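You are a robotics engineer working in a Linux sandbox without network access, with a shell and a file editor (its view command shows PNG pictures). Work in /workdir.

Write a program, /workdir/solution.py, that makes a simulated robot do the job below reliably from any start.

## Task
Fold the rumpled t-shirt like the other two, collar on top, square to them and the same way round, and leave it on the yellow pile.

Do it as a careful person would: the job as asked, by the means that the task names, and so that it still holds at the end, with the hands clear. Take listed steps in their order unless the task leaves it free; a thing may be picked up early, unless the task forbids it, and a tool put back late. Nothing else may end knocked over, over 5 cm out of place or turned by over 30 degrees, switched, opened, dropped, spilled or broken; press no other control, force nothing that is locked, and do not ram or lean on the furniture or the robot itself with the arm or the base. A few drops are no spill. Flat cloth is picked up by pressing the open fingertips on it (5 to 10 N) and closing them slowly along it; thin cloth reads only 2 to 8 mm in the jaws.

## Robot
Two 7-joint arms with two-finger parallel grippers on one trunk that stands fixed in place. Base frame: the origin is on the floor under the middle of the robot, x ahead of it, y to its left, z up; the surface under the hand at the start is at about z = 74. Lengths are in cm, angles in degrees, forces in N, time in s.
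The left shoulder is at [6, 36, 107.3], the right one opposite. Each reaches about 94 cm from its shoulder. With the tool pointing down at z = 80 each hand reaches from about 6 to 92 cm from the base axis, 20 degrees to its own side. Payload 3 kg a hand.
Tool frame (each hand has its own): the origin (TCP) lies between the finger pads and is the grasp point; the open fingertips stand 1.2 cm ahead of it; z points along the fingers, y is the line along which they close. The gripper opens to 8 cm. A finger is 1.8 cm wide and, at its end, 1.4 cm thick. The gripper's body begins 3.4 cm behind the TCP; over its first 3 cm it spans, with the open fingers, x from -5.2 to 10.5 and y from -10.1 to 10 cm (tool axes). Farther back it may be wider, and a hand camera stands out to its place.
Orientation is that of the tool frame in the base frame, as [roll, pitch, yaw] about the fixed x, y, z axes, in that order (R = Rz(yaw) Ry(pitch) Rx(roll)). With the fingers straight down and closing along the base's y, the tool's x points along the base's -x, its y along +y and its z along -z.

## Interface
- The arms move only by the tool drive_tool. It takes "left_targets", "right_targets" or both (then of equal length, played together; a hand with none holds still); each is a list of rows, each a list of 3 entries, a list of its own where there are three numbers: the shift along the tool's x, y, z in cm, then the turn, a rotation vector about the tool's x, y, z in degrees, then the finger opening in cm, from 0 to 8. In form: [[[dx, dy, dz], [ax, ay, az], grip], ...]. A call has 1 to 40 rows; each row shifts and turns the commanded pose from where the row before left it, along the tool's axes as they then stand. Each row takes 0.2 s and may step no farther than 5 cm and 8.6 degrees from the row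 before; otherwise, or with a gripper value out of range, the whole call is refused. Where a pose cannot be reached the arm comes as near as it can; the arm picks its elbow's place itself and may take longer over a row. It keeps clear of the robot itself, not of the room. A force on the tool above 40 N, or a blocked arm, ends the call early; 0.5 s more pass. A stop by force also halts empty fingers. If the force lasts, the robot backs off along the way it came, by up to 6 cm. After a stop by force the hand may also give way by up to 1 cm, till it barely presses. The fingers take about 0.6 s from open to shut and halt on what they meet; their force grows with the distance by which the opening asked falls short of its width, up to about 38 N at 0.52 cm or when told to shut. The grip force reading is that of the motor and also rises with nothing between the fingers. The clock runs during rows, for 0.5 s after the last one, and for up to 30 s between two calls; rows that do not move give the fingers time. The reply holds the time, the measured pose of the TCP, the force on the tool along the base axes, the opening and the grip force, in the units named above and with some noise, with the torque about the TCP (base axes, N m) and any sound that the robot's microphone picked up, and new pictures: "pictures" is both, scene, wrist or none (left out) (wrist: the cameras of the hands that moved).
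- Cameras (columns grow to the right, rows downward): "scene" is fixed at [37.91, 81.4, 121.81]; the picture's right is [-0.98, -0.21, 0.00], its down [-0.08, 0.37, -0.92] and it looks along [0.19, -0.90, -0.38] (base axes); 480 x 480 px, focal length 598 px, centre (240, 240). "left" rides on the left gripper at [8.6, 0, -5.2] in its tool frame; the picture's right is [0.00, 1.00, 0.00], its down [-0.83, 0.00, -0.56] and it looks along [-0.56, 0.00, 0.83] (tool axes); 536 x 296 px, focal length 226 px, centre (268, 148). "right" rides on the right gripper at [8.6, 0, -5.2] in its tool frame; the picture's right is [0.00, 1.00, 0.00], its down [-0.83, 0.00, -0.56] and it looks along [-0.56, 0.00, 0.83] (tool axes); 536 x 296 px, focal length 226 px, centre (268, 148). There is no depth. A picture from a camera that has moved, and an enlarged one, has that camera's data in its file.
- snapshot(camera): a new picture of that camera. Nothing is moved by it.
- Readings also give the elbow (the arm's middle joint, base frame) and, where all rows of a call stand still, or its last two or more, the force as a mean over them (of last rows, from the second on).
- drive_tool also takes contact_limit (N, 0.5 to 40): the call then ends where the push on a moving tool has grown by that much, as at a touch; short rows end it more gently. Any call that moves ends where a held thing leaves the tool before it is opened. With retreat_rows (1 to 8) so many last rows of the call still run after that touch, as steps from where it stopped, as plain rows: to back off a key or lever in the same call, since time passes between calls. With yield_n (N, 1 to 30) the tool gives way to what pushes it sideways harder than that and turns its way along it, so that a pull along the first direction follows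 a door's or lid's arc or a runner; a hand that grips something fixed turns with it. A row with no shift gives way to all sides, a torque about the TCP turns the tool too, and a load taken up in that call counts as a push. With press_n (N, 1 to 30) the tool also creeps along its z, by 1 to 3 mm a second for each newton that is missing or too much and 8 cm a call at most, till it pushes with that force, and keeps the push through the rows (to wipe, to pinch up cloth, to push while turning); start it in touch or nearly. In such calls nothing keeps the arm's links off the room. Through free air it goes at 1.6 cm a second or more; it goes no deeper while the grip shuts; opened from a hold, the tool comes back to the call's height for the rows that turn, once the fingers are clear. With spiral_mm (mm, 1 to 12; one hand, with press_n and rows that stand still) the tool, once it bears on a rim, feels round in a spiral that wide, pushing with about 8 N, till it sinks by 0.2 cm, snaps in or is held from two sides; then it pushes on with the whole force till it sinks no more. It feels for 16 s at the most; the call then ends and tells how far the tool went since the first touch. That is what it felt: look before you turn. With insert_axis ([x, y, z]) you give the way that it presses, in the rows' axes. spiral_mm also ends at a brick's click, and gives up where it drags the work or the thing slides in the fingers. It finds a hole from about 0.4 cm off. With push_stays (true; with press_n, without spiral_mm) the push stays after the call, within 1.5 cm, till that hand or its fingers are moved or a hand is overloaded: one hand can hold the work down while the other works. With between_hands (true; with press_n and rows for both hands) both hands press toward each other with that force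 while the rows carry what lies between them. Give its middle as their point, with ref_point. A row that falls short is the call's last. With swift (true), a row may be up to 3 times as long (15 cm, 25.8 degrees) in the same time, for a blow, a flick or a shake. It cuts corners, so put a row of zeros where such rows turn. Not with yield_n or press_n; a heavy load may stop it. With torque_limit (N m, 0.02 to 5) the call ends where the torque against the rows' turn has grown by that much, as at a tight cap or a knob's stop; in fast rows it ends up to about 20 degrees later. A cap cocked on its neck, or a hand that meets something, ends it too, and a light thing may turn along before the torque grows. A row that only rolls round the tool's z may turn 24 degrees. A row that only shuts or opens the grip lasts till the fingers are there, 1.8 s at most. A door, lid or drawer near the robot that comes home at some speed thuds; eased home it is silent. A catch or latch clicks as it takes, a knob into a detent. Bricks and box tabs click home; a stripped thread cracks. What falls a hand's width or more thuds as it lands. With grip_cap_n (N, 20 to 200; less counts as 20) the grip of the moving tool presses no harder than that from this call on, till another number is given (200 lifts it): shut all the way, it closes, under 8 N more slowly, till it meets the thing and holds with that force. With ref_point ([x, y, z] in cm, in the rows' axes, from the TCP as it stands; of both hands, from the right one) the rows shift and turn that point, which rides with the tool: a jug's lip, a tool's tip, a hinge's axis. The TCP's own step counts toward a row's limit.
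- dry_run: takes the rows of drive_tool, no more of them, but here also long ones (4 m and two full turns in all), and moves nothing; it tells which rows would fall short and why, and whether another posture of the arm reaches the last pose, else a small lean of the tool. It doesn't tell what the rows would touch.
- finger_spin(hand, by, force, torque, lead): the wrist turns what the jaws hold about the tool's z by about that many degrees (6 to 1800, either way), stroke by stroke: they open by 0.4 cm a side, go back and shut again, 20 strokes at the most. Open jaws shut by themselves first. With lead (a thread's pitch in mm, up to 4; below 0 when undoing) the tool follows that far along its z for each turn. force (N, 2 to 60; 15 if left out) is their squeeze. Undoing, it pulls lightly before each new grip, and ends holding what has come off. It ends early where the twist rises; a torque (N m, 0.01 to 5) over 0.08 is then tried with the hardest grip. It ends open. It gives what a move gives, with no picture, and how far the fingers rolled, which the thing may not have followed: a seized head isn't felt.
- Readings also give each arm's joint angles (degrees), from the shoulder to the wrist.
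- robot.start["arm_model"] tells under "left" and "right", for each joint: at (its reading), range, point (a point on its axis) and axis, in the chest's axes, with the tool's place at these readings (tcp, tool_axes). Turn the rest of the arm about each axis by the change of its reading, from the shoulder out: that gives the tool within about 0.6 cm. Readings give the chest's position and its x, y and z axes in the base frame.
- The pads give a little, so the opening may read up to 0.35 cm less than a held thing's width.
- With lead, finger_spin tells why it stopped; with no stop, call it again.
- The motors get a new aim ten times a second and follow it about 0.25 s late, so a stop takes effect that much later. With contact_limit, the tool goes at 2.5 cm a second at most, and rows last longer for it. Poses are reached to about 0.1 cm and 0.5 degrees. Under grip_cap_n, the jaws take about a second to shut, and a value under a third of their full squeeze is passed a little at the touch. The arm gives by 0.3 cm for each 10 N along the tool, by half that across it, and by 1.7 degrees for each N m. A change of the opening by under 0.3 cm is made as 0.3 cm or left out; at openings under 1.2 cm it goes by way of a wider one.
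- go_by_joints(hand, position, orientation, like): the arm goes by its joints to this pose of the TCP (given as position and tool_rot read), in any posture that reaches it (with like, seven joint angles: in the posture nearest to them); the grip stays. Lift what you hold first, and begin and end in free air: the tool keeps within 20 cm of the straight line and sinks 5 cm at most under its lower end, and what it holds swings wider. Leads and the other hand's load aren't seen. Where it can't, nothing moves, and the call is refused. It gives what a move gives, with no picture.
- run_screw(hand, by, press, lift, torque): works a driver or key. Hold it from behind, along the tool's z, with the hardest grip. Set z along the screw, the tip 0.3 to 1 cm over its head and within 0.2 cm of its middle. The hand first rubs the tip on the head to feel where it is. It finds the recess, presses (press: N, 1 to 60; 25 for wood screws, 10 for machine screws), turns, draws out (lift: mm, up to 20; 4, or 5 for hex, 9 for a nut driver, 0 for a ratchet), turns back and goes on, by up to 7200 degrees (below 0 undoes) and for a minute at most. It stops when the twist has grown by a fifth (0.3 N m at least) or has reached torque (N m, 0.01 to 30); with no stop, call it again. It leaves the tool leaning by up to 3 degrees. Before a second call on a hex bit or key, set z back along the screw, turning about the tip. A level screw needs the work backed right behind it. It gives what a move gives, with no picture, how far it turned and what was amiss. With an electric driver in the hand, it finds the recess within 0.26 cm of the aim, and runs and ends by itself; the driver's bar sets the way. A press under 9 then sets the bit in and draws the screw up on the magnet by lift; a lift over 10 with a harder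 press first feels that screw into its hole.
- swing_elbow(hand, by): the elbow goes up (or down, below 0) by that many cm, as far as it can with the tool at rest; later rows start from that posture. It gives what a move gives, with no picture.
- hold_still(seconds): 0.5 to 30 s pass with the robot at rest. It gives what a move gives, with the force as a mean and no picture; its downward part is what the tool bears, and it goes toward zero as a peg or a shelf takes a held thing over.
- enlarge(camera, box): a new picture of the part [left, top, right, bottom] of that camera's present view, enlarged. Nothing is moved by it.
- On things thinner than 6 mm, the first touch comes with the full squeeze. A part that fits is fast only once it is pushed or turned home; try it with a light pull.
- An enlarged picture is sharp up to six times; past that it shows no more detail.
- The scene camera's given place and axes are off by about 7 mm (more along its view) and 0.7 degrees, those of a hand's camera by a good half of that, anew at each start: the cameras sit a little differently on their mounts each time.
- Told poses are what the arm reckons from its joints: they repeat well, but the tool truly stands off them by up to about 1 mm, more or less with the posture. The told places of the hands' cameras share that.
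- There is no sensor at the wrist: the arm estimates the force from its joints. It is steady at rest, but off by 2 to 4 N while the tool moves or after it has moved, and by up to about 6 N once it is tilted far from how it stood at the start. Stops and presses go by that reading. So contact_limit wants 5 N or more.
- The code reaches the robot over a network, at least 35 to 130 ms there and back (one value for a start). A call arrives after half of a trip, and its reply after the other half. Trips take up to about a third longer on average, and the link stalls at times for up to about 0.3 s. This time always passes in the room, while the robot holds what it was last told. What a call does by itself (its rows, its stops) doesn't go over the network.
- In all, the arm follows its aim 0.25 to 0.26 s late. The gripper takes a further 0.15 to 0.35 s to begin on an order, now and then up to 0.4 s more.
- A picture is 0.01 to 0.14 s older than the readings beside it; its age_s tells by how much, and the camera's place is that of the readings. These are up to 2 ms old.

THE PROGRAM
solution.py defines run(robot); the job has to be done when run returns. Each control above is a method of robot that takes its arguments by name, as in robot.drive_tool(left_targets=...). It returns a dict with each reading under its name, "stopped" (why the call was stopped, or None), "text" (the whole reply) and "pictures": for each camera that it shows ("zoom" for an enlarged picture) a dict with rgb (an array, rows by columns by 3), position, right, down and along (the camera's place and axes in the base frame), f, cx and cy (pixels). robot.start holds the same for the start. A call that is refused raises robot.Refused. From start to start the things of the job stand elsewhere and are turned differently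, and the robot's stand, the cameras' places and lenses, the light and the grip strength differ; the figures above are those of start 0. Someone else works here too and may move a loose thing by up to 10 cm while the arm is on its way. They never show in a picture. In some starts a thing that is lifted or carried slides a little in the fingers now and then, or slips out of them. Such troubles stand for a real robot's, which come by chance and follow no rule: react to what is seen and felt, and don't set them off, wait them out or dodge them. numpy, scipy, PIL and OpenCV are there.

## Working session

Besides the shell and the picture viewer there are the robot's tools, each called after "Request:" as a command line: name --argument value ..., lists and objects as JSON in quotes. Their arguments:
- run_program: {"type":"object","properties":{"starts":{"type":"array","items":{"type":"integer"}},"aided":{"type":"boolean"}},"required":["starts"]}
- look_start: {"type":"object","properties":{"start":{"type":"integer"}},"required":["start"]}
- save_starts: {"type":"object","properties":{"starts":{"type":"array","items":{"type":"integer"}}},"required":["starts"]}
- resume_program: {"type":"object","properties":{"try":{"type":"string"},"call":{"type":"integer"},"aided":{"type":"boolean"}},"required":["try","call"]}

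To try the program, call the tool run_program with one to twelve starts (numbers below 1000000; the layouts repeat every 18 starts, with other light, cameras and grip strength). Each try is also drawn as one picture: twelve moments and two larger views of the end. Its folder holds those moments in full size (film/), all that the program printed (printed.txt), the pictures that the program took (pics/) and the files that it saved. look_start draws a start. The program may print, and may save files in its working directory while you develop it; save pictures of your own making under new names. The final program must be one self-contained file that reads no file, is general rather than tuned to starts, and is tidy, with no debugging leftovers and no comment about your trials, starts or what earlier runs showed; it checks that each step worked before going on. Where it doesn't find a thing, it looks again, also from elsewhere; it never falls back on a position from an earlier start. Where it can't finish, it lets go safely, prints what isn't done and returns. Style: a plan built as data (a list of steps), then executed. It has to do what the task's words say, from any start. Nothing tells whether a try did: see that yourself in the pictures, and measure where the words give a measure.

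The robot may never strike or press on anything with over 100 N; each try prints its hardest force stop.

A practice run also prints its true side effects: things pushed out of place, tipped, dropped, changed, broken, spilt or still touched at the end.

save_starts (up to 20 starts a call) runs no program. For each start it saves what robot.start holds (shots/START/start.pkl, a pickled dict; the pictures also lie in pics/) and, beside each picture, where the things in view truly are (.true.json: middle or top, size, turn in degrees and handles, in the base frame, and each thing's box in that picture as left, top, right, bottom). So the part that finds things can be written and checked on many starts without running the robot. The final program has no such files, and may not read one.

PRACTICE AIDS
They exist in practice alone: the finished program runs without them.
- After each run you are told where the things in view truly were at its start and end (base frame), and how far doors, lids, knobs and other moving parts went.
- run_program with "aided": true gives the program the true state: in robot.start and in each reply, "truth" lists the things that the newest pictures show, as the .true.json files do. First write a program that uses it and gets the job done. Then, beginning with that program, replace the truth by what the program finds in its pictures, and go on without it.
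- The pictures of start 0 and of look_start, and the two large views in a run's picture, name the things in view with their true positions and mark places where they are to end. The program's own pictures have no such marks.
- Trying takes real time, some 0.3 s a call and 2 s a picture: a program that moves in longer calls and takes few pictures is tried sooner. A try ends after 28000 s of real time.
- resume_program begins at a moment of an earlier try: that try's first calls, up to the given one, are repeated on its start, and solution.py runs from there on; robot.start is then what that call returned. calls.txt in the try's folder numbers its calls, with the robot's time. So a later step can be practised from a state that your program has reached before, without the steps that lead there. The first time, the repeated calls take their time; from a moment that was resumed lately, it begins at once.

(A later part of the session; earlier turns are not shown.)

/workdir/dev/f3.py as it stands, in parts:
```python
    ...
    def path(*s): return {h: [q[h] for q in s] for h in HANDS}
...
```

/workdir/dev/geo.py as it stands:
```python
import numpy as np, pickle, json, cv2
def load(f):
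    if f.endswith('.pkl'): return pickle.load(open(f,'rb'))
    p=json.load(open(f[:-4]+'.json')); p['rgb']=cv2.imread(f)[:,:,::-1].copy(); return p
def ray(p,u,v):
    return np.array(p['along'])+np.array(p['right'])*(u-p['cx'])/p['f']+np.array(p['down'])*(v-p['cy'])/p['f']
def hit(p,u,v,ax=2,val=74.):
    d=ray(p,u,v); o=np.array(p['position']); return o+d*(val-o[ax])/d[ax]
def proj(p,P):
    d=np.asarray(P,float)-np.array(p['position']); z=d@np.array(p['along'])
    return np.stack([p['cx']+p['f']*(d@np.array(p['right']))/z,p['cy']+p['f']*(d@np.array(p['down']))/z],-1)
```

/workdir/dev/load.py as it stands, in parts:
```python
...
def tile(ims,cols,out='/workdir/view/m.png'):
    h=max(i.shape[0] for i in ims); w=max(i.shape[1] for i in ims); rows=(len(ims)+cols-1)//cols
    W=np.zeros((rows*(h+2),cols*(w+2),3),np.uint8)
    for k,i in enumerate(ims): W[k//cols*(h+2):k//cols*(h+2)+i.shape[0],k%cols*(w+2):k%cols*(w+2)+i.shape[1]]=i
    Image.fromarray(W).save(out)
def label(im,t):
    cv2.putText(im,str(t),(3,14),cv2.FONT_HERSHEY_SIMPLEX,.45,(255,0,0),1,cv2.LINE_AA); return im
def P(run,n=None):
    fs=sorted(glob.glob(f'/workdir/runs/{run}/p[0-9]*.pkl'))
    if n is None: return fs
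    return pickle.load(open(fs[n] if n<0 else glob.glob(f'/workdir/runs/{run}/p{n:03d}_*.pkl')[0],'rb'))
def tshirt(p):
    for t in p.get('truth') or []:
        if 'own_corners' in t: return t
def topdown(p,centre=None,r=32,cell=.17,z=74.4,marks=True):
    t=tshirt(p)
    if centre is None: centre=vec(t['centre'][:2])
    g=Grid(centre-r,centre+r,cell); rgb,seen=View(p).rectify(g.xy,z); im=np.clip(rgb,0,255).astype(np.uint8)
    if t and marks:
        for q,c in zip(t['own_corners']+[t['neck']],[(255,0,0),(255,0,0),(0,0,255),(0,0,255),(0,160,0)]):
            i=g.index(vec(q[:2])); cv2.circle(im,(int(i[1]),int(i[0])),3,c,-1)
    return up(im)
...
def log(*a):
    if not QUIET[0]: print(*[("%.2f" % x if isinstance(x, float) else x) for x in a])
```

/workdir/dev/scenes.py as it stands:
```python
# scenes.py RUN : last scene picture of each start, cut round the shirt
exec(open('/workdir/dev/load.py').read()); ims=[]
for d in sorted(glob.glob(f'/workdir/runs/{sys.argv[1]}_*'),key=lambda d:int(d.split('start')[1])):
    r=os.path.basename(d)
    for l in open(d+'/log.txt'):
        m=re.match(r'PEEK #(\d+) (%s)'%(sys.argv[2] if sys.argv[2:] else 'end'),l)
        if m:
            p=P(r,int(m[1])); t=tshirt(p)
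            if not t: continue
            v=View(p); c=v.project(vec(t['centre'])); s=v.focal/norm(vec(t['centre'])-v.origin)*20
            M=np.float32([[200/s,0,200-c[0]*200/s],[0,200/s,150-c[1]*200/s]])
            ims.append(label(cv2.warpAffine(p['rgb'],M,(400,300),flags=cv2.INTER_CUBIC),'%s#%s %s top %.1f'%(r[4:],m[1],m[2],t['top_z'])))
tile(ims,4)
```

View /workdir/view/m.png

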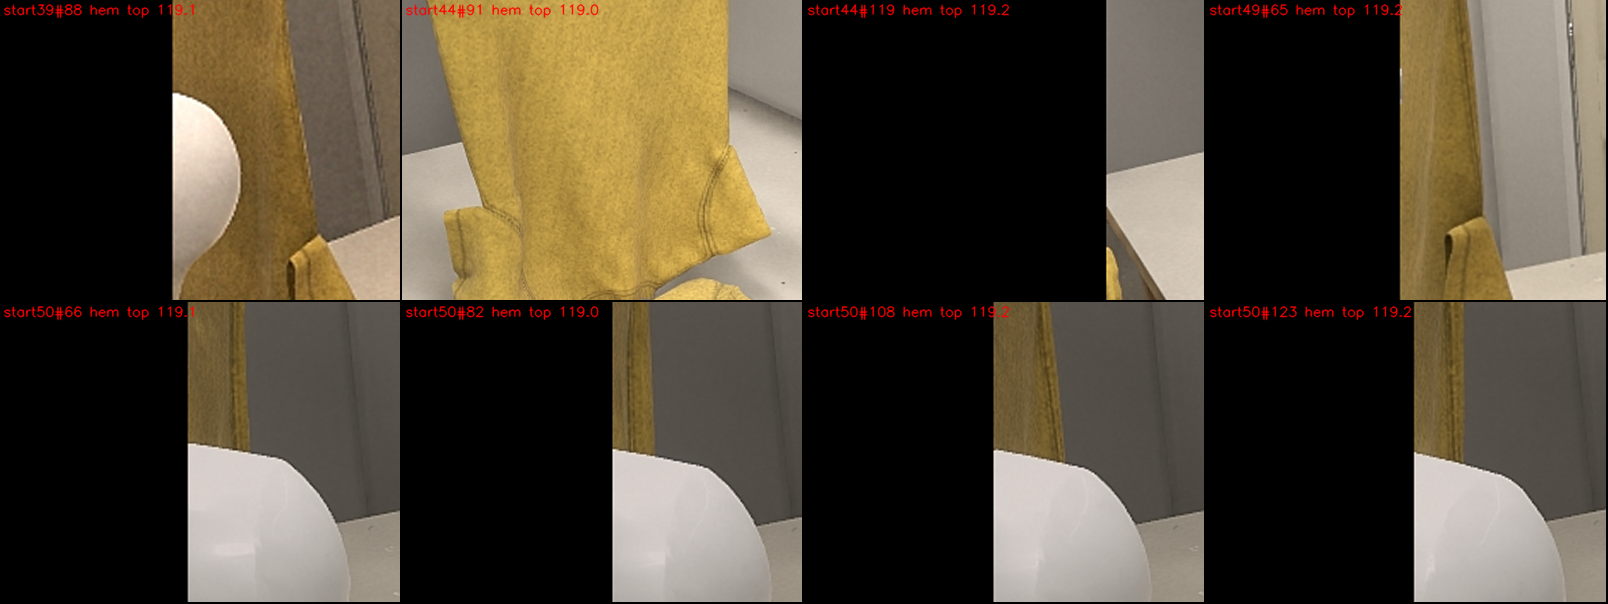

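```bash
cd /workdir; sed -n '/STEP fold it in half/,/STEP check the size/p' runs/034_start36/log.txt | cut -c1-220; sed -n '/STEP fold it in half/,/SETBACK/p' runs/034_start39/log.txt | cut -c1-220; grep -h survey runs/034_start3[69]/log.txt; python3 - <<'EOF'
import pickle,glob
for n in (101,103):
    for f in glob.glob('/workdir/runs/034_start36/p%03d*'%n):
        s=pickle.load(open(f,'rb'))['state']; print(f,{k:v for k,v in s.items() if 'joint' in k or 'position' in k or 'rot' in k})
EOF
```

```text
STEP fold it in half #98 173.20
   TRUE #100 [[74.1, 17.0, 75.3], [73.1, 11.0, 74.7], [40.4, 10.6, 75.5], [40.7, 7.9, 76.0]] neck [33.1, 8.4, 74.2] open 0.54 top 77.70
PEEK #100 left
   TRUE #101 [[74.1, 17.0, 75.3], [73.1, 11.0, 74.7], [40.4, 10.6, 75.5], [40.7, 7.9, 76.0]] neck [33.1, 8.4, 74.2] open 0.54 top 77.70
PEEK #101 right
edge shift [array([0.6, 0.4]), array([1.5, 0.2])]
   !! #104 ['right hand out of reach, approached as far as the arm can: row 3 (row 3: the arm is stretched; short by 0.6 cm and 0.0 degrees)']
   touch #104 t 180.40 l [74.02, 21.05, 75.79] Fz2.7 w4.36 g0.0 r [76.57, 6.12, 76.2] Fz1.8 w4.37 g0.2
   !! #105 ['right hand out of reach, approached as far as the arm can: row 1 (row 1: the arm is stretched; short by 0.4 cm and 3.0 degrees)']
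SETBACK #105 Setback('a move did not arrive: out of reach')
STEP check the width #110 188.40
   TRUE #112 [[74.8, 17.2, 75.1], [73.7, 11.0, 74.6], [41.3, 11.3, 75.5], [41.8, 8.6, 76.1]] neck [33.8, 9.2, 74.2] open 0.54 top 77.70
SHOW #112 191.20
measure 6.12 [43.9 19.9] width 18.77 sides [-0.1 -0.1] [0.9 1. ]
STEP fold it in half #112 191.20
   TRUE #114 [[74.8, 17.2, 75.1], [73.7, 11.0, 74.6], [41.3, 11.3, 75.5], [41.8, 8.6, 76.1]] neck [33.8, 9.2, 74.2] open 0.54 top 77.70
PEEK #114 left
   TRUE #115 [[74.8, 17.2, 75.1], [73.7, 11.0, 74.6], [41.3, 11.3, 75.5], [41.8, 8.6, 76.1]] neck [33.8, 9.2, 74.2] open 0.54 top 77.70
PEEK #115 right
edge shift [array([0.3, 0.6]), array([1.5, 0.1])]
   !! #118 ['right hand out of reach, approached as far as the arm can: row 4 (row 4: the arm is stretched; short by 0.6 cm and 0.0 degrees)']
   touch #118 t 198.80 l [74.48, 21.29, 75.68] Fz3.7 w4.39 g0.2 r [77.05, 5.87, 76.0] Fz2.0 w4.39 g0.2
   hold #119 t 201.40 l [72.27, 21.07, 76.91] Fz1.0 w0.4 g12.1 r [74.75, 5.62, 77.37] Fz1.5 w0.25 g6.9
   hold #120 t 206.30 l [38.43, 17.35, 78.07] Fz1.0 w0.4 g11.3 r [38.65, 2.14, 78.02] Fz1.6 w0.25 g7.1
STEP check the size #122 209.50
STEP fold it in half #128 211.20
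   TRUE #130 [[74.0, -12.1, 75.5], [75.6, -15.9, 75.6], [40.0, -18.7, 74.6], [39.8, -20.5, 76.4]] neck [33.9, -20.7, 72.9] open 0.53 top 77.60
PEEK #130 left
   TRUE #131 [[74.0, -12.1, 75.5], [75.6, -15.9, 75.6], [40.0, -18.7, 74.6], [39.8, -20.5, 76.4]] neck [33.9, -20.7, 72.9] open 0.53 top 77.60
PEEK #131 right
edge shift [array([ 0.5, -0.4]), array([0.4, 0.3])]
   touch #134 t 218.00 l [74.18, -6.93, 75.82] Fz0.1 w4.35 g0.0 r [76.29, -20.09, 75.77] Fz2.9 w4.38 g0.1
   hold #135 t 220.60 l [72.02, -7.28, 76.99] Fz-1.4 w0.32 g10.1 r [74.12, -20.43, 76.96] Fz0.3 w0.29 g7.4
   !! #136 ['left hand out of reach, approached as far as the arm can: row 18 (row 18: the arm would meet the other arm; short by 2.3 cm and 1.0 degrees)']
SETBACK #136 Setback('a move did not arrive: out of reach')
survey 30.00 -88.20 44.20 [ 51.3 -29.9] -30.82 [22.2 18.6] [69.6 32.9] bench [75.  12.4]
survey 35.20 -95.40 10.20 [ 56.4 -66.2] 26.57 [21.9 18.4] [66.  -6.3] bench [ 75.2 -14.9]
/workdir/runs/034_start36/p101_right.pkl {'left_position': [73.43, 20.56, 78.11], 'left_tool_rot': [179.9, 9.1, 97.0], 'left_joint angles': [20.8, 47.7, -10.3, 93.0, 25.9, 39.3, -89.1], 'right_position': [75.23, 6.23, 78.08], 'right_tool_rot': [179.9, 21.0, -82.7], 'right_joint angles': [16.9, 73.4, 22.2, 49.9, -1.2, 52.4, -74.1], "left joints allow a turn about the tool's z of": [160.0, -220.0], "right joints allow a turn about the tool's z of": [200.0, -140.0]}
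```

```bash
cd /workdir; python3 dev/scenes.py 034 'end|hang'
```

```text
(no output)
```

View /workdir/view/m.png

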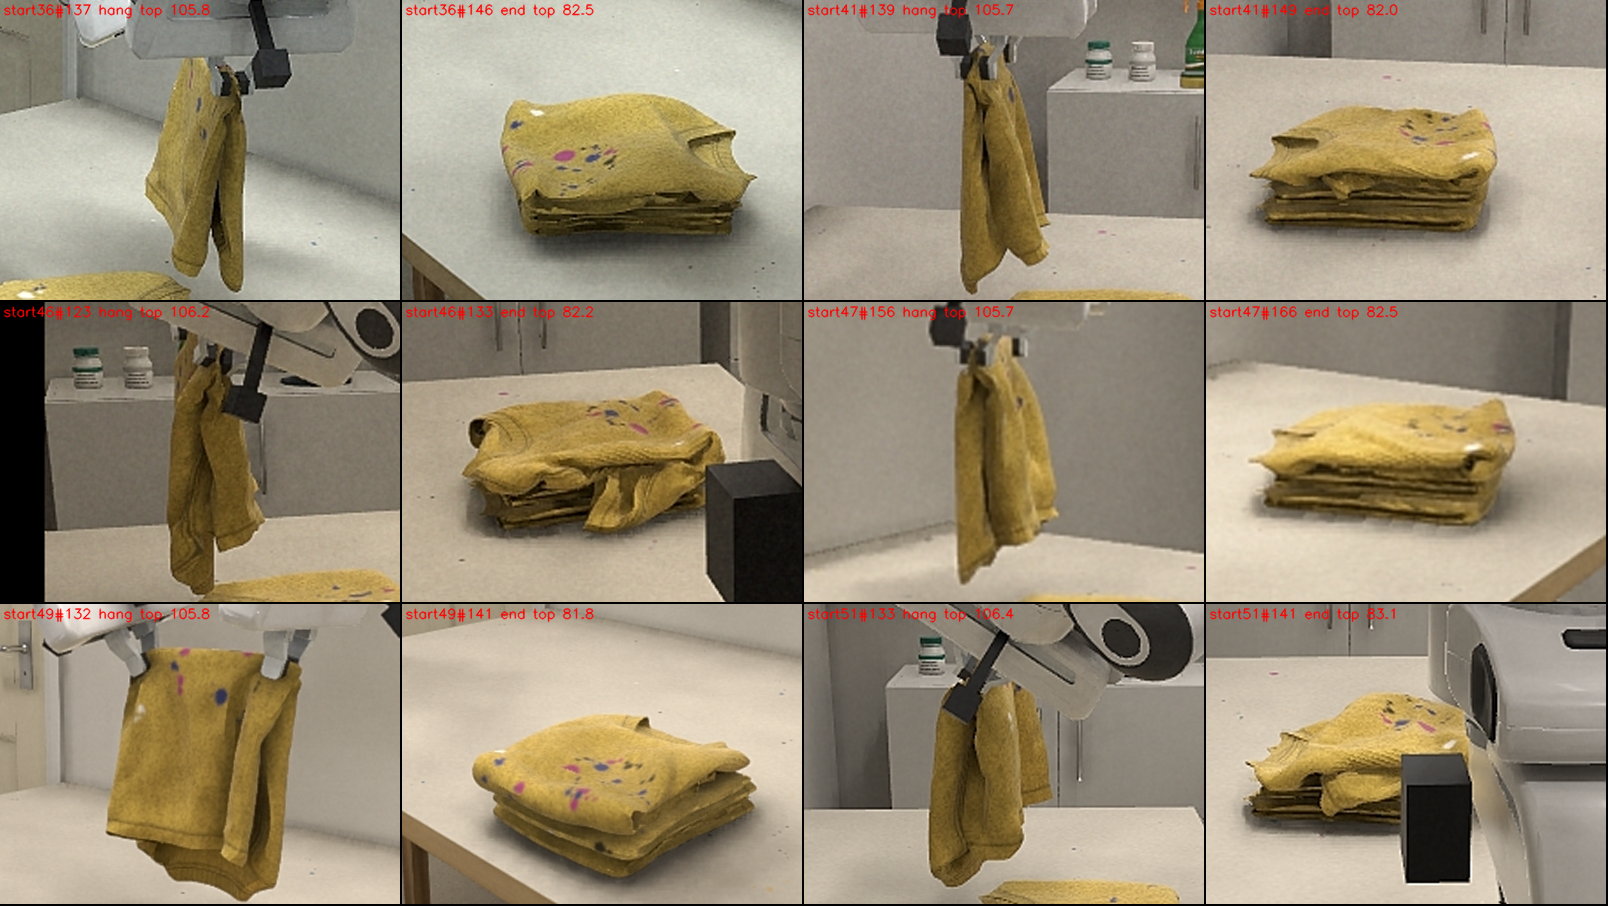

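```bash
cd /workdir; for d in runs/032_start* runs/034_start*; do if grep -q "STEP check the size" $d/log.txt; then echo "$d"; sed -n '/STEP fold it in half/,/STEP have the pile/p' $d/log.txt | grep -E "touch|hold|TRUE" | tail -4 | sed -E 's/Fz[-0-9.]+//g' | cut -c1-170; fi; done
```

```text
runs/032_start0
   touch #165 t 288.80 l [75.48, 19.9, 75.82]  w4.37 g0.1 r [75.29, 5.87, 75.82]  w4.34 g0.0
   hold #166 t 291.70 l [73.31, 19.96, 77.09]  w0.28 g38.2 r [73.1, 5.96, 76.99]  w0.19 g37.6
   hold #167 t 296.60 l [38.43, 21.46, 77.98]  w0.28 g38.6 r [37.05, 7.48, 77.9]  w0.19 g37.8
   TRUE #171 [[36.5, 19.0, 76.0], [36.0, 13.3, 75.3], [43.1, 16.7, 75.1], [44.3, 12.7, 76.6]] neck [33.6, 15.6, 74.2] open 0.28 top 78.40
runs/032_start1
   touch #101 t 166.00 l [75.13, 21.42, 75.84]  w4.37 g0.1 r [75.92, 6.43, 75.75]  w4.38 g0.1
   hold #102 t 168.40 l [72.98, 21.25, 77.07]  w0.28 g8.5 r [73.72, 6.65, 77.0]  w0.25 g16.0
   hold #103 t 173.70 l [38.34, 18.68, 78.14]  w0.28 g8.3 r [39.39, 4.5, 77.86]  w0.25 g15.6
   TRUE #109 [[35.8, 14.5, 75.1], [37.5, 8.2, 75.7], [45.8, 6.3, 76.4], [40.1, 12.8, 75.2]] neck [33.9, 12.3, 74.2] open 0.28 top 78.40
runs/032_start11
   touch #100 t 167.60 l [82.59, 10.67, 75.94]  w4.35 g0.0 r [83.53, -4.15, 75.88]  w4.42 g0.2
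   hold #101 t 169.90 l [80.35, 10.61, 77.16]  w0.29 g33.9 r [81.44, -3.49, 77.07]  w0.32 g13.7
   hold #102 t 175.50 l [46.09, 9.11, 78.09]  w0.29 g34.0 r [45.86, -4.68, 78.1]  w0.32 g13.6
   TRUE #106 [[44.4, 4.1, 76.9], [43.9, 0.3, 74.3], [49.5, 3.0, 75.1], [47.8, 0.9, 75.3]] neck [43.4, 2.2, 71.0] open 0.26 top 78.30
runs/032_start2
   touch #128 t 214.90 l [78.16, 8.17, 75.81]  w4.39 g0.1 r [78.29, -5.6, 75.85]  w4.39 g0.0
   hold #129 t 217.30 l [76.0, 8.05, 77.02]  w0.23 g30.7 r [76.06, -5.74, 77.0]  w0.39 g31.2
   hold #130 t 222.40 l [39.08, 5.26, 77.94]  w0.23 g31.1 r [40.87, -8.44, 77.84]  w0.36 g30.6
   TRUE #135 [[40.1, 1.4, 75.4], [36.7, -5.7, 74.6], [45.7, 4.6, 75.1], [45.0, 3.4, 76.2]] neck [37.0, -0.2, 74.2] open 0.26 top 77.80
runs/032_start5
   touch #150 t 259.60 l [71.65, 5.86, 75.83]  w4.4 g0.1 r [72.22, -4.81, 75.83]  w4.4 g0.0
   hold #151 t 262.80 l [69.54, 6.21, 77.14]  w0.4 g13.5 r [69.98, -4.62, 77.11]  w0.37 g37.4
   hold #152 t 267.70 l [41.04, 9.18, 77.99]  w0.4 g12.9 r [38.36, -1.3, 77.98]  w0.35 g36.4
   TRUE #156 [[36.6, 6.4, 77.6], [36.3, 0.9, 77.2], [42.1, -0.2, 76.2], [43.8, 7.5, 76.4]] neck [31.4, 3.2, 74.2] open 0.29 top 79.10
runs/032_start7
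   touch #103 t 162.70 l [77.59, 21.57, 75.85]  w4.39 g0.1 r [78.92, 5.97, 76.18]  w4.39 g0.1
   hold #104 t 165.20 l [75.4, 21.54, 77.14]  w0.37 g6.0 r [76.82, 6.63, 77.33]  w0.3 g6.4
   hold #105 t 170.20 l [40.6, 20.54, 78.0]  w0.37 g6.6 r [39.84, 6.03, 78.0]  w0.28 g5.8
   TRUE #110 [[38.1, 16.1, 75.8], [39.5, 10.4, 75.9], [46.1, 19.8, 75.1], [42.1, 14.5, 75.4]] neck [36.9, 11.7, 74.2] open 0.27 top 78.10
runs/034_start36
   touch #118 t 198.80 l [74.48, 21.29, 75.68]  w4.39 g0.2 r [77.05, 5.87, 76.0]  w4.39 g0.2
   hold #119 t 201.40 l [72.27, 21.07, 76.91]  w0.4 g12.1 r [74.75, 5.62, 77.37]  w0.25 g6.9
   hold #120 t 206.30 l [38.43, 17.35, 78.07]  w0.4 g11.3 r [38.65, 2.14, 78.02]  w0.25 g7.1
   TRUE #124 [[36.1, 14.3, 75.2], [38.6, 6.8, 75.3], [41.9, 11.3, 75.4], [42.4, 8.5, 76.1]] neck [34.4, 9.2, 74.2] open 0.29 top 78.00
runs/034_start41
   touch #120 t 197.20 l [73.65, 9.8, 75.71]  w4.39 g0.1 r [73.3, -5.37, 75.73]  w4.37 g0.0
   hold #121 t 200.30 l [71.51, 9.94, 76.9]  w0.34 g9.8 r [71.14, -5.3, 76.91]  w0.4 g21.1
   hold #122 t 205.30 l [35.65, 10.69, 78.09]  w0.34 g9.2 r [35.26, -4.57, 78.01]  w0.4 g21.0
   TRUE #126 [[32.9, 7.6, 75.3], [32.9, 0.3, 76.4], [43.2, 5.4, 75.0], [41.7, -1.8, 75.2]] neck [32.1, 4.4, 74.2] open 0.27 top 78.60
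runs/034_start46
   touch #103 t 176.90 l [76.11, 5.92, 75.79]  w4.38 g0.1 r [76.11, -7.92, 75.81]  w4.36 g0.1
   hold #104 t 180.10 l [73.91, 5.99, 77.03]  w0.22 g15.0 r [73.89, -7.79, 77.1]  w0.24 g18.2
   hold #105 t 185.10 l [40.87, 7.72, 77.95]  w0.2 g15.7 r [39.59, -6.07, 78.04]  w0.24 g18.6
   TRUE #110 [[39.0, 5.4, 75.9], [38.2, -3.5, 76.7], [41.8, 3.2, 75.2], [41.8, 0.1, 76.3]] neck [33.9, 0.9, 74.2] open 0.30 top 78.80
runs/034_start47
   touch #137 t 235.40 l [82.95, 12.2, 75.9]  w4.38 g0.0 r [82.56, -2.23, 75.97]  w4.38 g0.0
   hold #138 t 237.90 l [80.77, 12.24, 77.1]  w0.24 g42.1 r [80.4, -1.44, 77.08]  w0.22 g41.9
   hold #139 t 242.80 l [45.36, 12.22, 77.92]  w0.24 g42.4 r [45.48, -1.17, 78.11]  w0.22 g41.9
   TRUE #143 [[43.4, 8.2, 75.1], [43.7, 1.8, 74.8], [48.5, 6.3, 74.7], [47.5, 3.4, 75.5]] neck [43.2, 6.0, 71.2] open 0.27 top 78.00
runs/034_start49
   touch #112 t 172.50 l [82.87, 10.47, 75.92]  w4.4 g0.1 r [82.51, -5.4, 75.87]  w4.37 g0.0
   hold #113 t 175.00 l [80.67, 10.48, 77.16]  w0.32 g11.5 r [80.41, -4.61, 77.09]  w0.3 g13.2
   hold #114 t 179.90 l [46.08, 10.26, 78.07]  w0.32 g11.8 r [46.15, -4.46, 77.79]  w0.3 g13.6
   TRUE #119 [[43.8, 5.1, 74.5], [42.5, 0.2, 75.2], [50.3, 8.1, 74.8], [49.1, -1.6, 75.0]] neck [40.9, 4.3, 74.2] open 0.27 top 78.20
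runs/034_start51
   touch #113 t 191.80 l [84.53, 11.61, 75.79]  w4.38 g0.0 r [81.89, -4.88, 75.87]  w4.38 g0.1
   hold #114 t 194.40 l [82.34, 11.22, 77.04]  w0.24 g16.8 r [79.89, -3.73, 77.09]  w0.17 g10.7
   hold #115 t 199.30 l [46.61, 11.15, 77.97]  w0.24 g16.6 r [48.8, -3.5, 77.89]  w0.17 g10.2
   TRUE #119 [[47.3, 7.3, 76.4], [45.7, 0.3, 75.5], [49.1, 4.7, 75.1], [51.4, 0.0, 76.1]] neck [43.5, 4.4, 71.9] open 0.28 top 78.50
```

```bash
cd /workdir; cat > dev/halves.py <<'EOF'
# halves.py RUNS : strip hem before, and packet after, the half fold
exec(open('/workdir/dev/load.py').read()); ims=[]
for run in sys.argv[1:]:
  for d in sorted(glob.glob(f'/workdir/runs/{run}_*'),key=lambda d:int(d.split('start')[1])):
    r=os.path.basename(d); step=''; peeks=[]
    for l in open(d+'/log.txt'):
        if l.startswith('STEP'): step=l[5:18]
        m=re.match(r'(SHOW|PEEK) #(\d+)',l)
        if not m: continue
        if step.startswith('fold it in h'): peeks=(peeks+[int(m[2])])[-2:]
        if step.startswith('check the si'):
            for n in peeks: ims.append(label(cv2.resize(P(r,n)['rgb'][40:296,108:428],(300,240)),'%s#%d'%(r[:3]+r[9:],n)))
            p=P(r,int(m[2])); t=tshirt(p); c=np.array(t['corners'])[:,:2].mean(0)
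            ims.append(label(topdown(p,centre=c,r=15,cell=.125,z=75.5),'#%s top %.1f'%(m[2],t['top_z'])))
tile(ims,6)
EOF
python3 dev/halves.py 032 034
```

```text
(no output)
```

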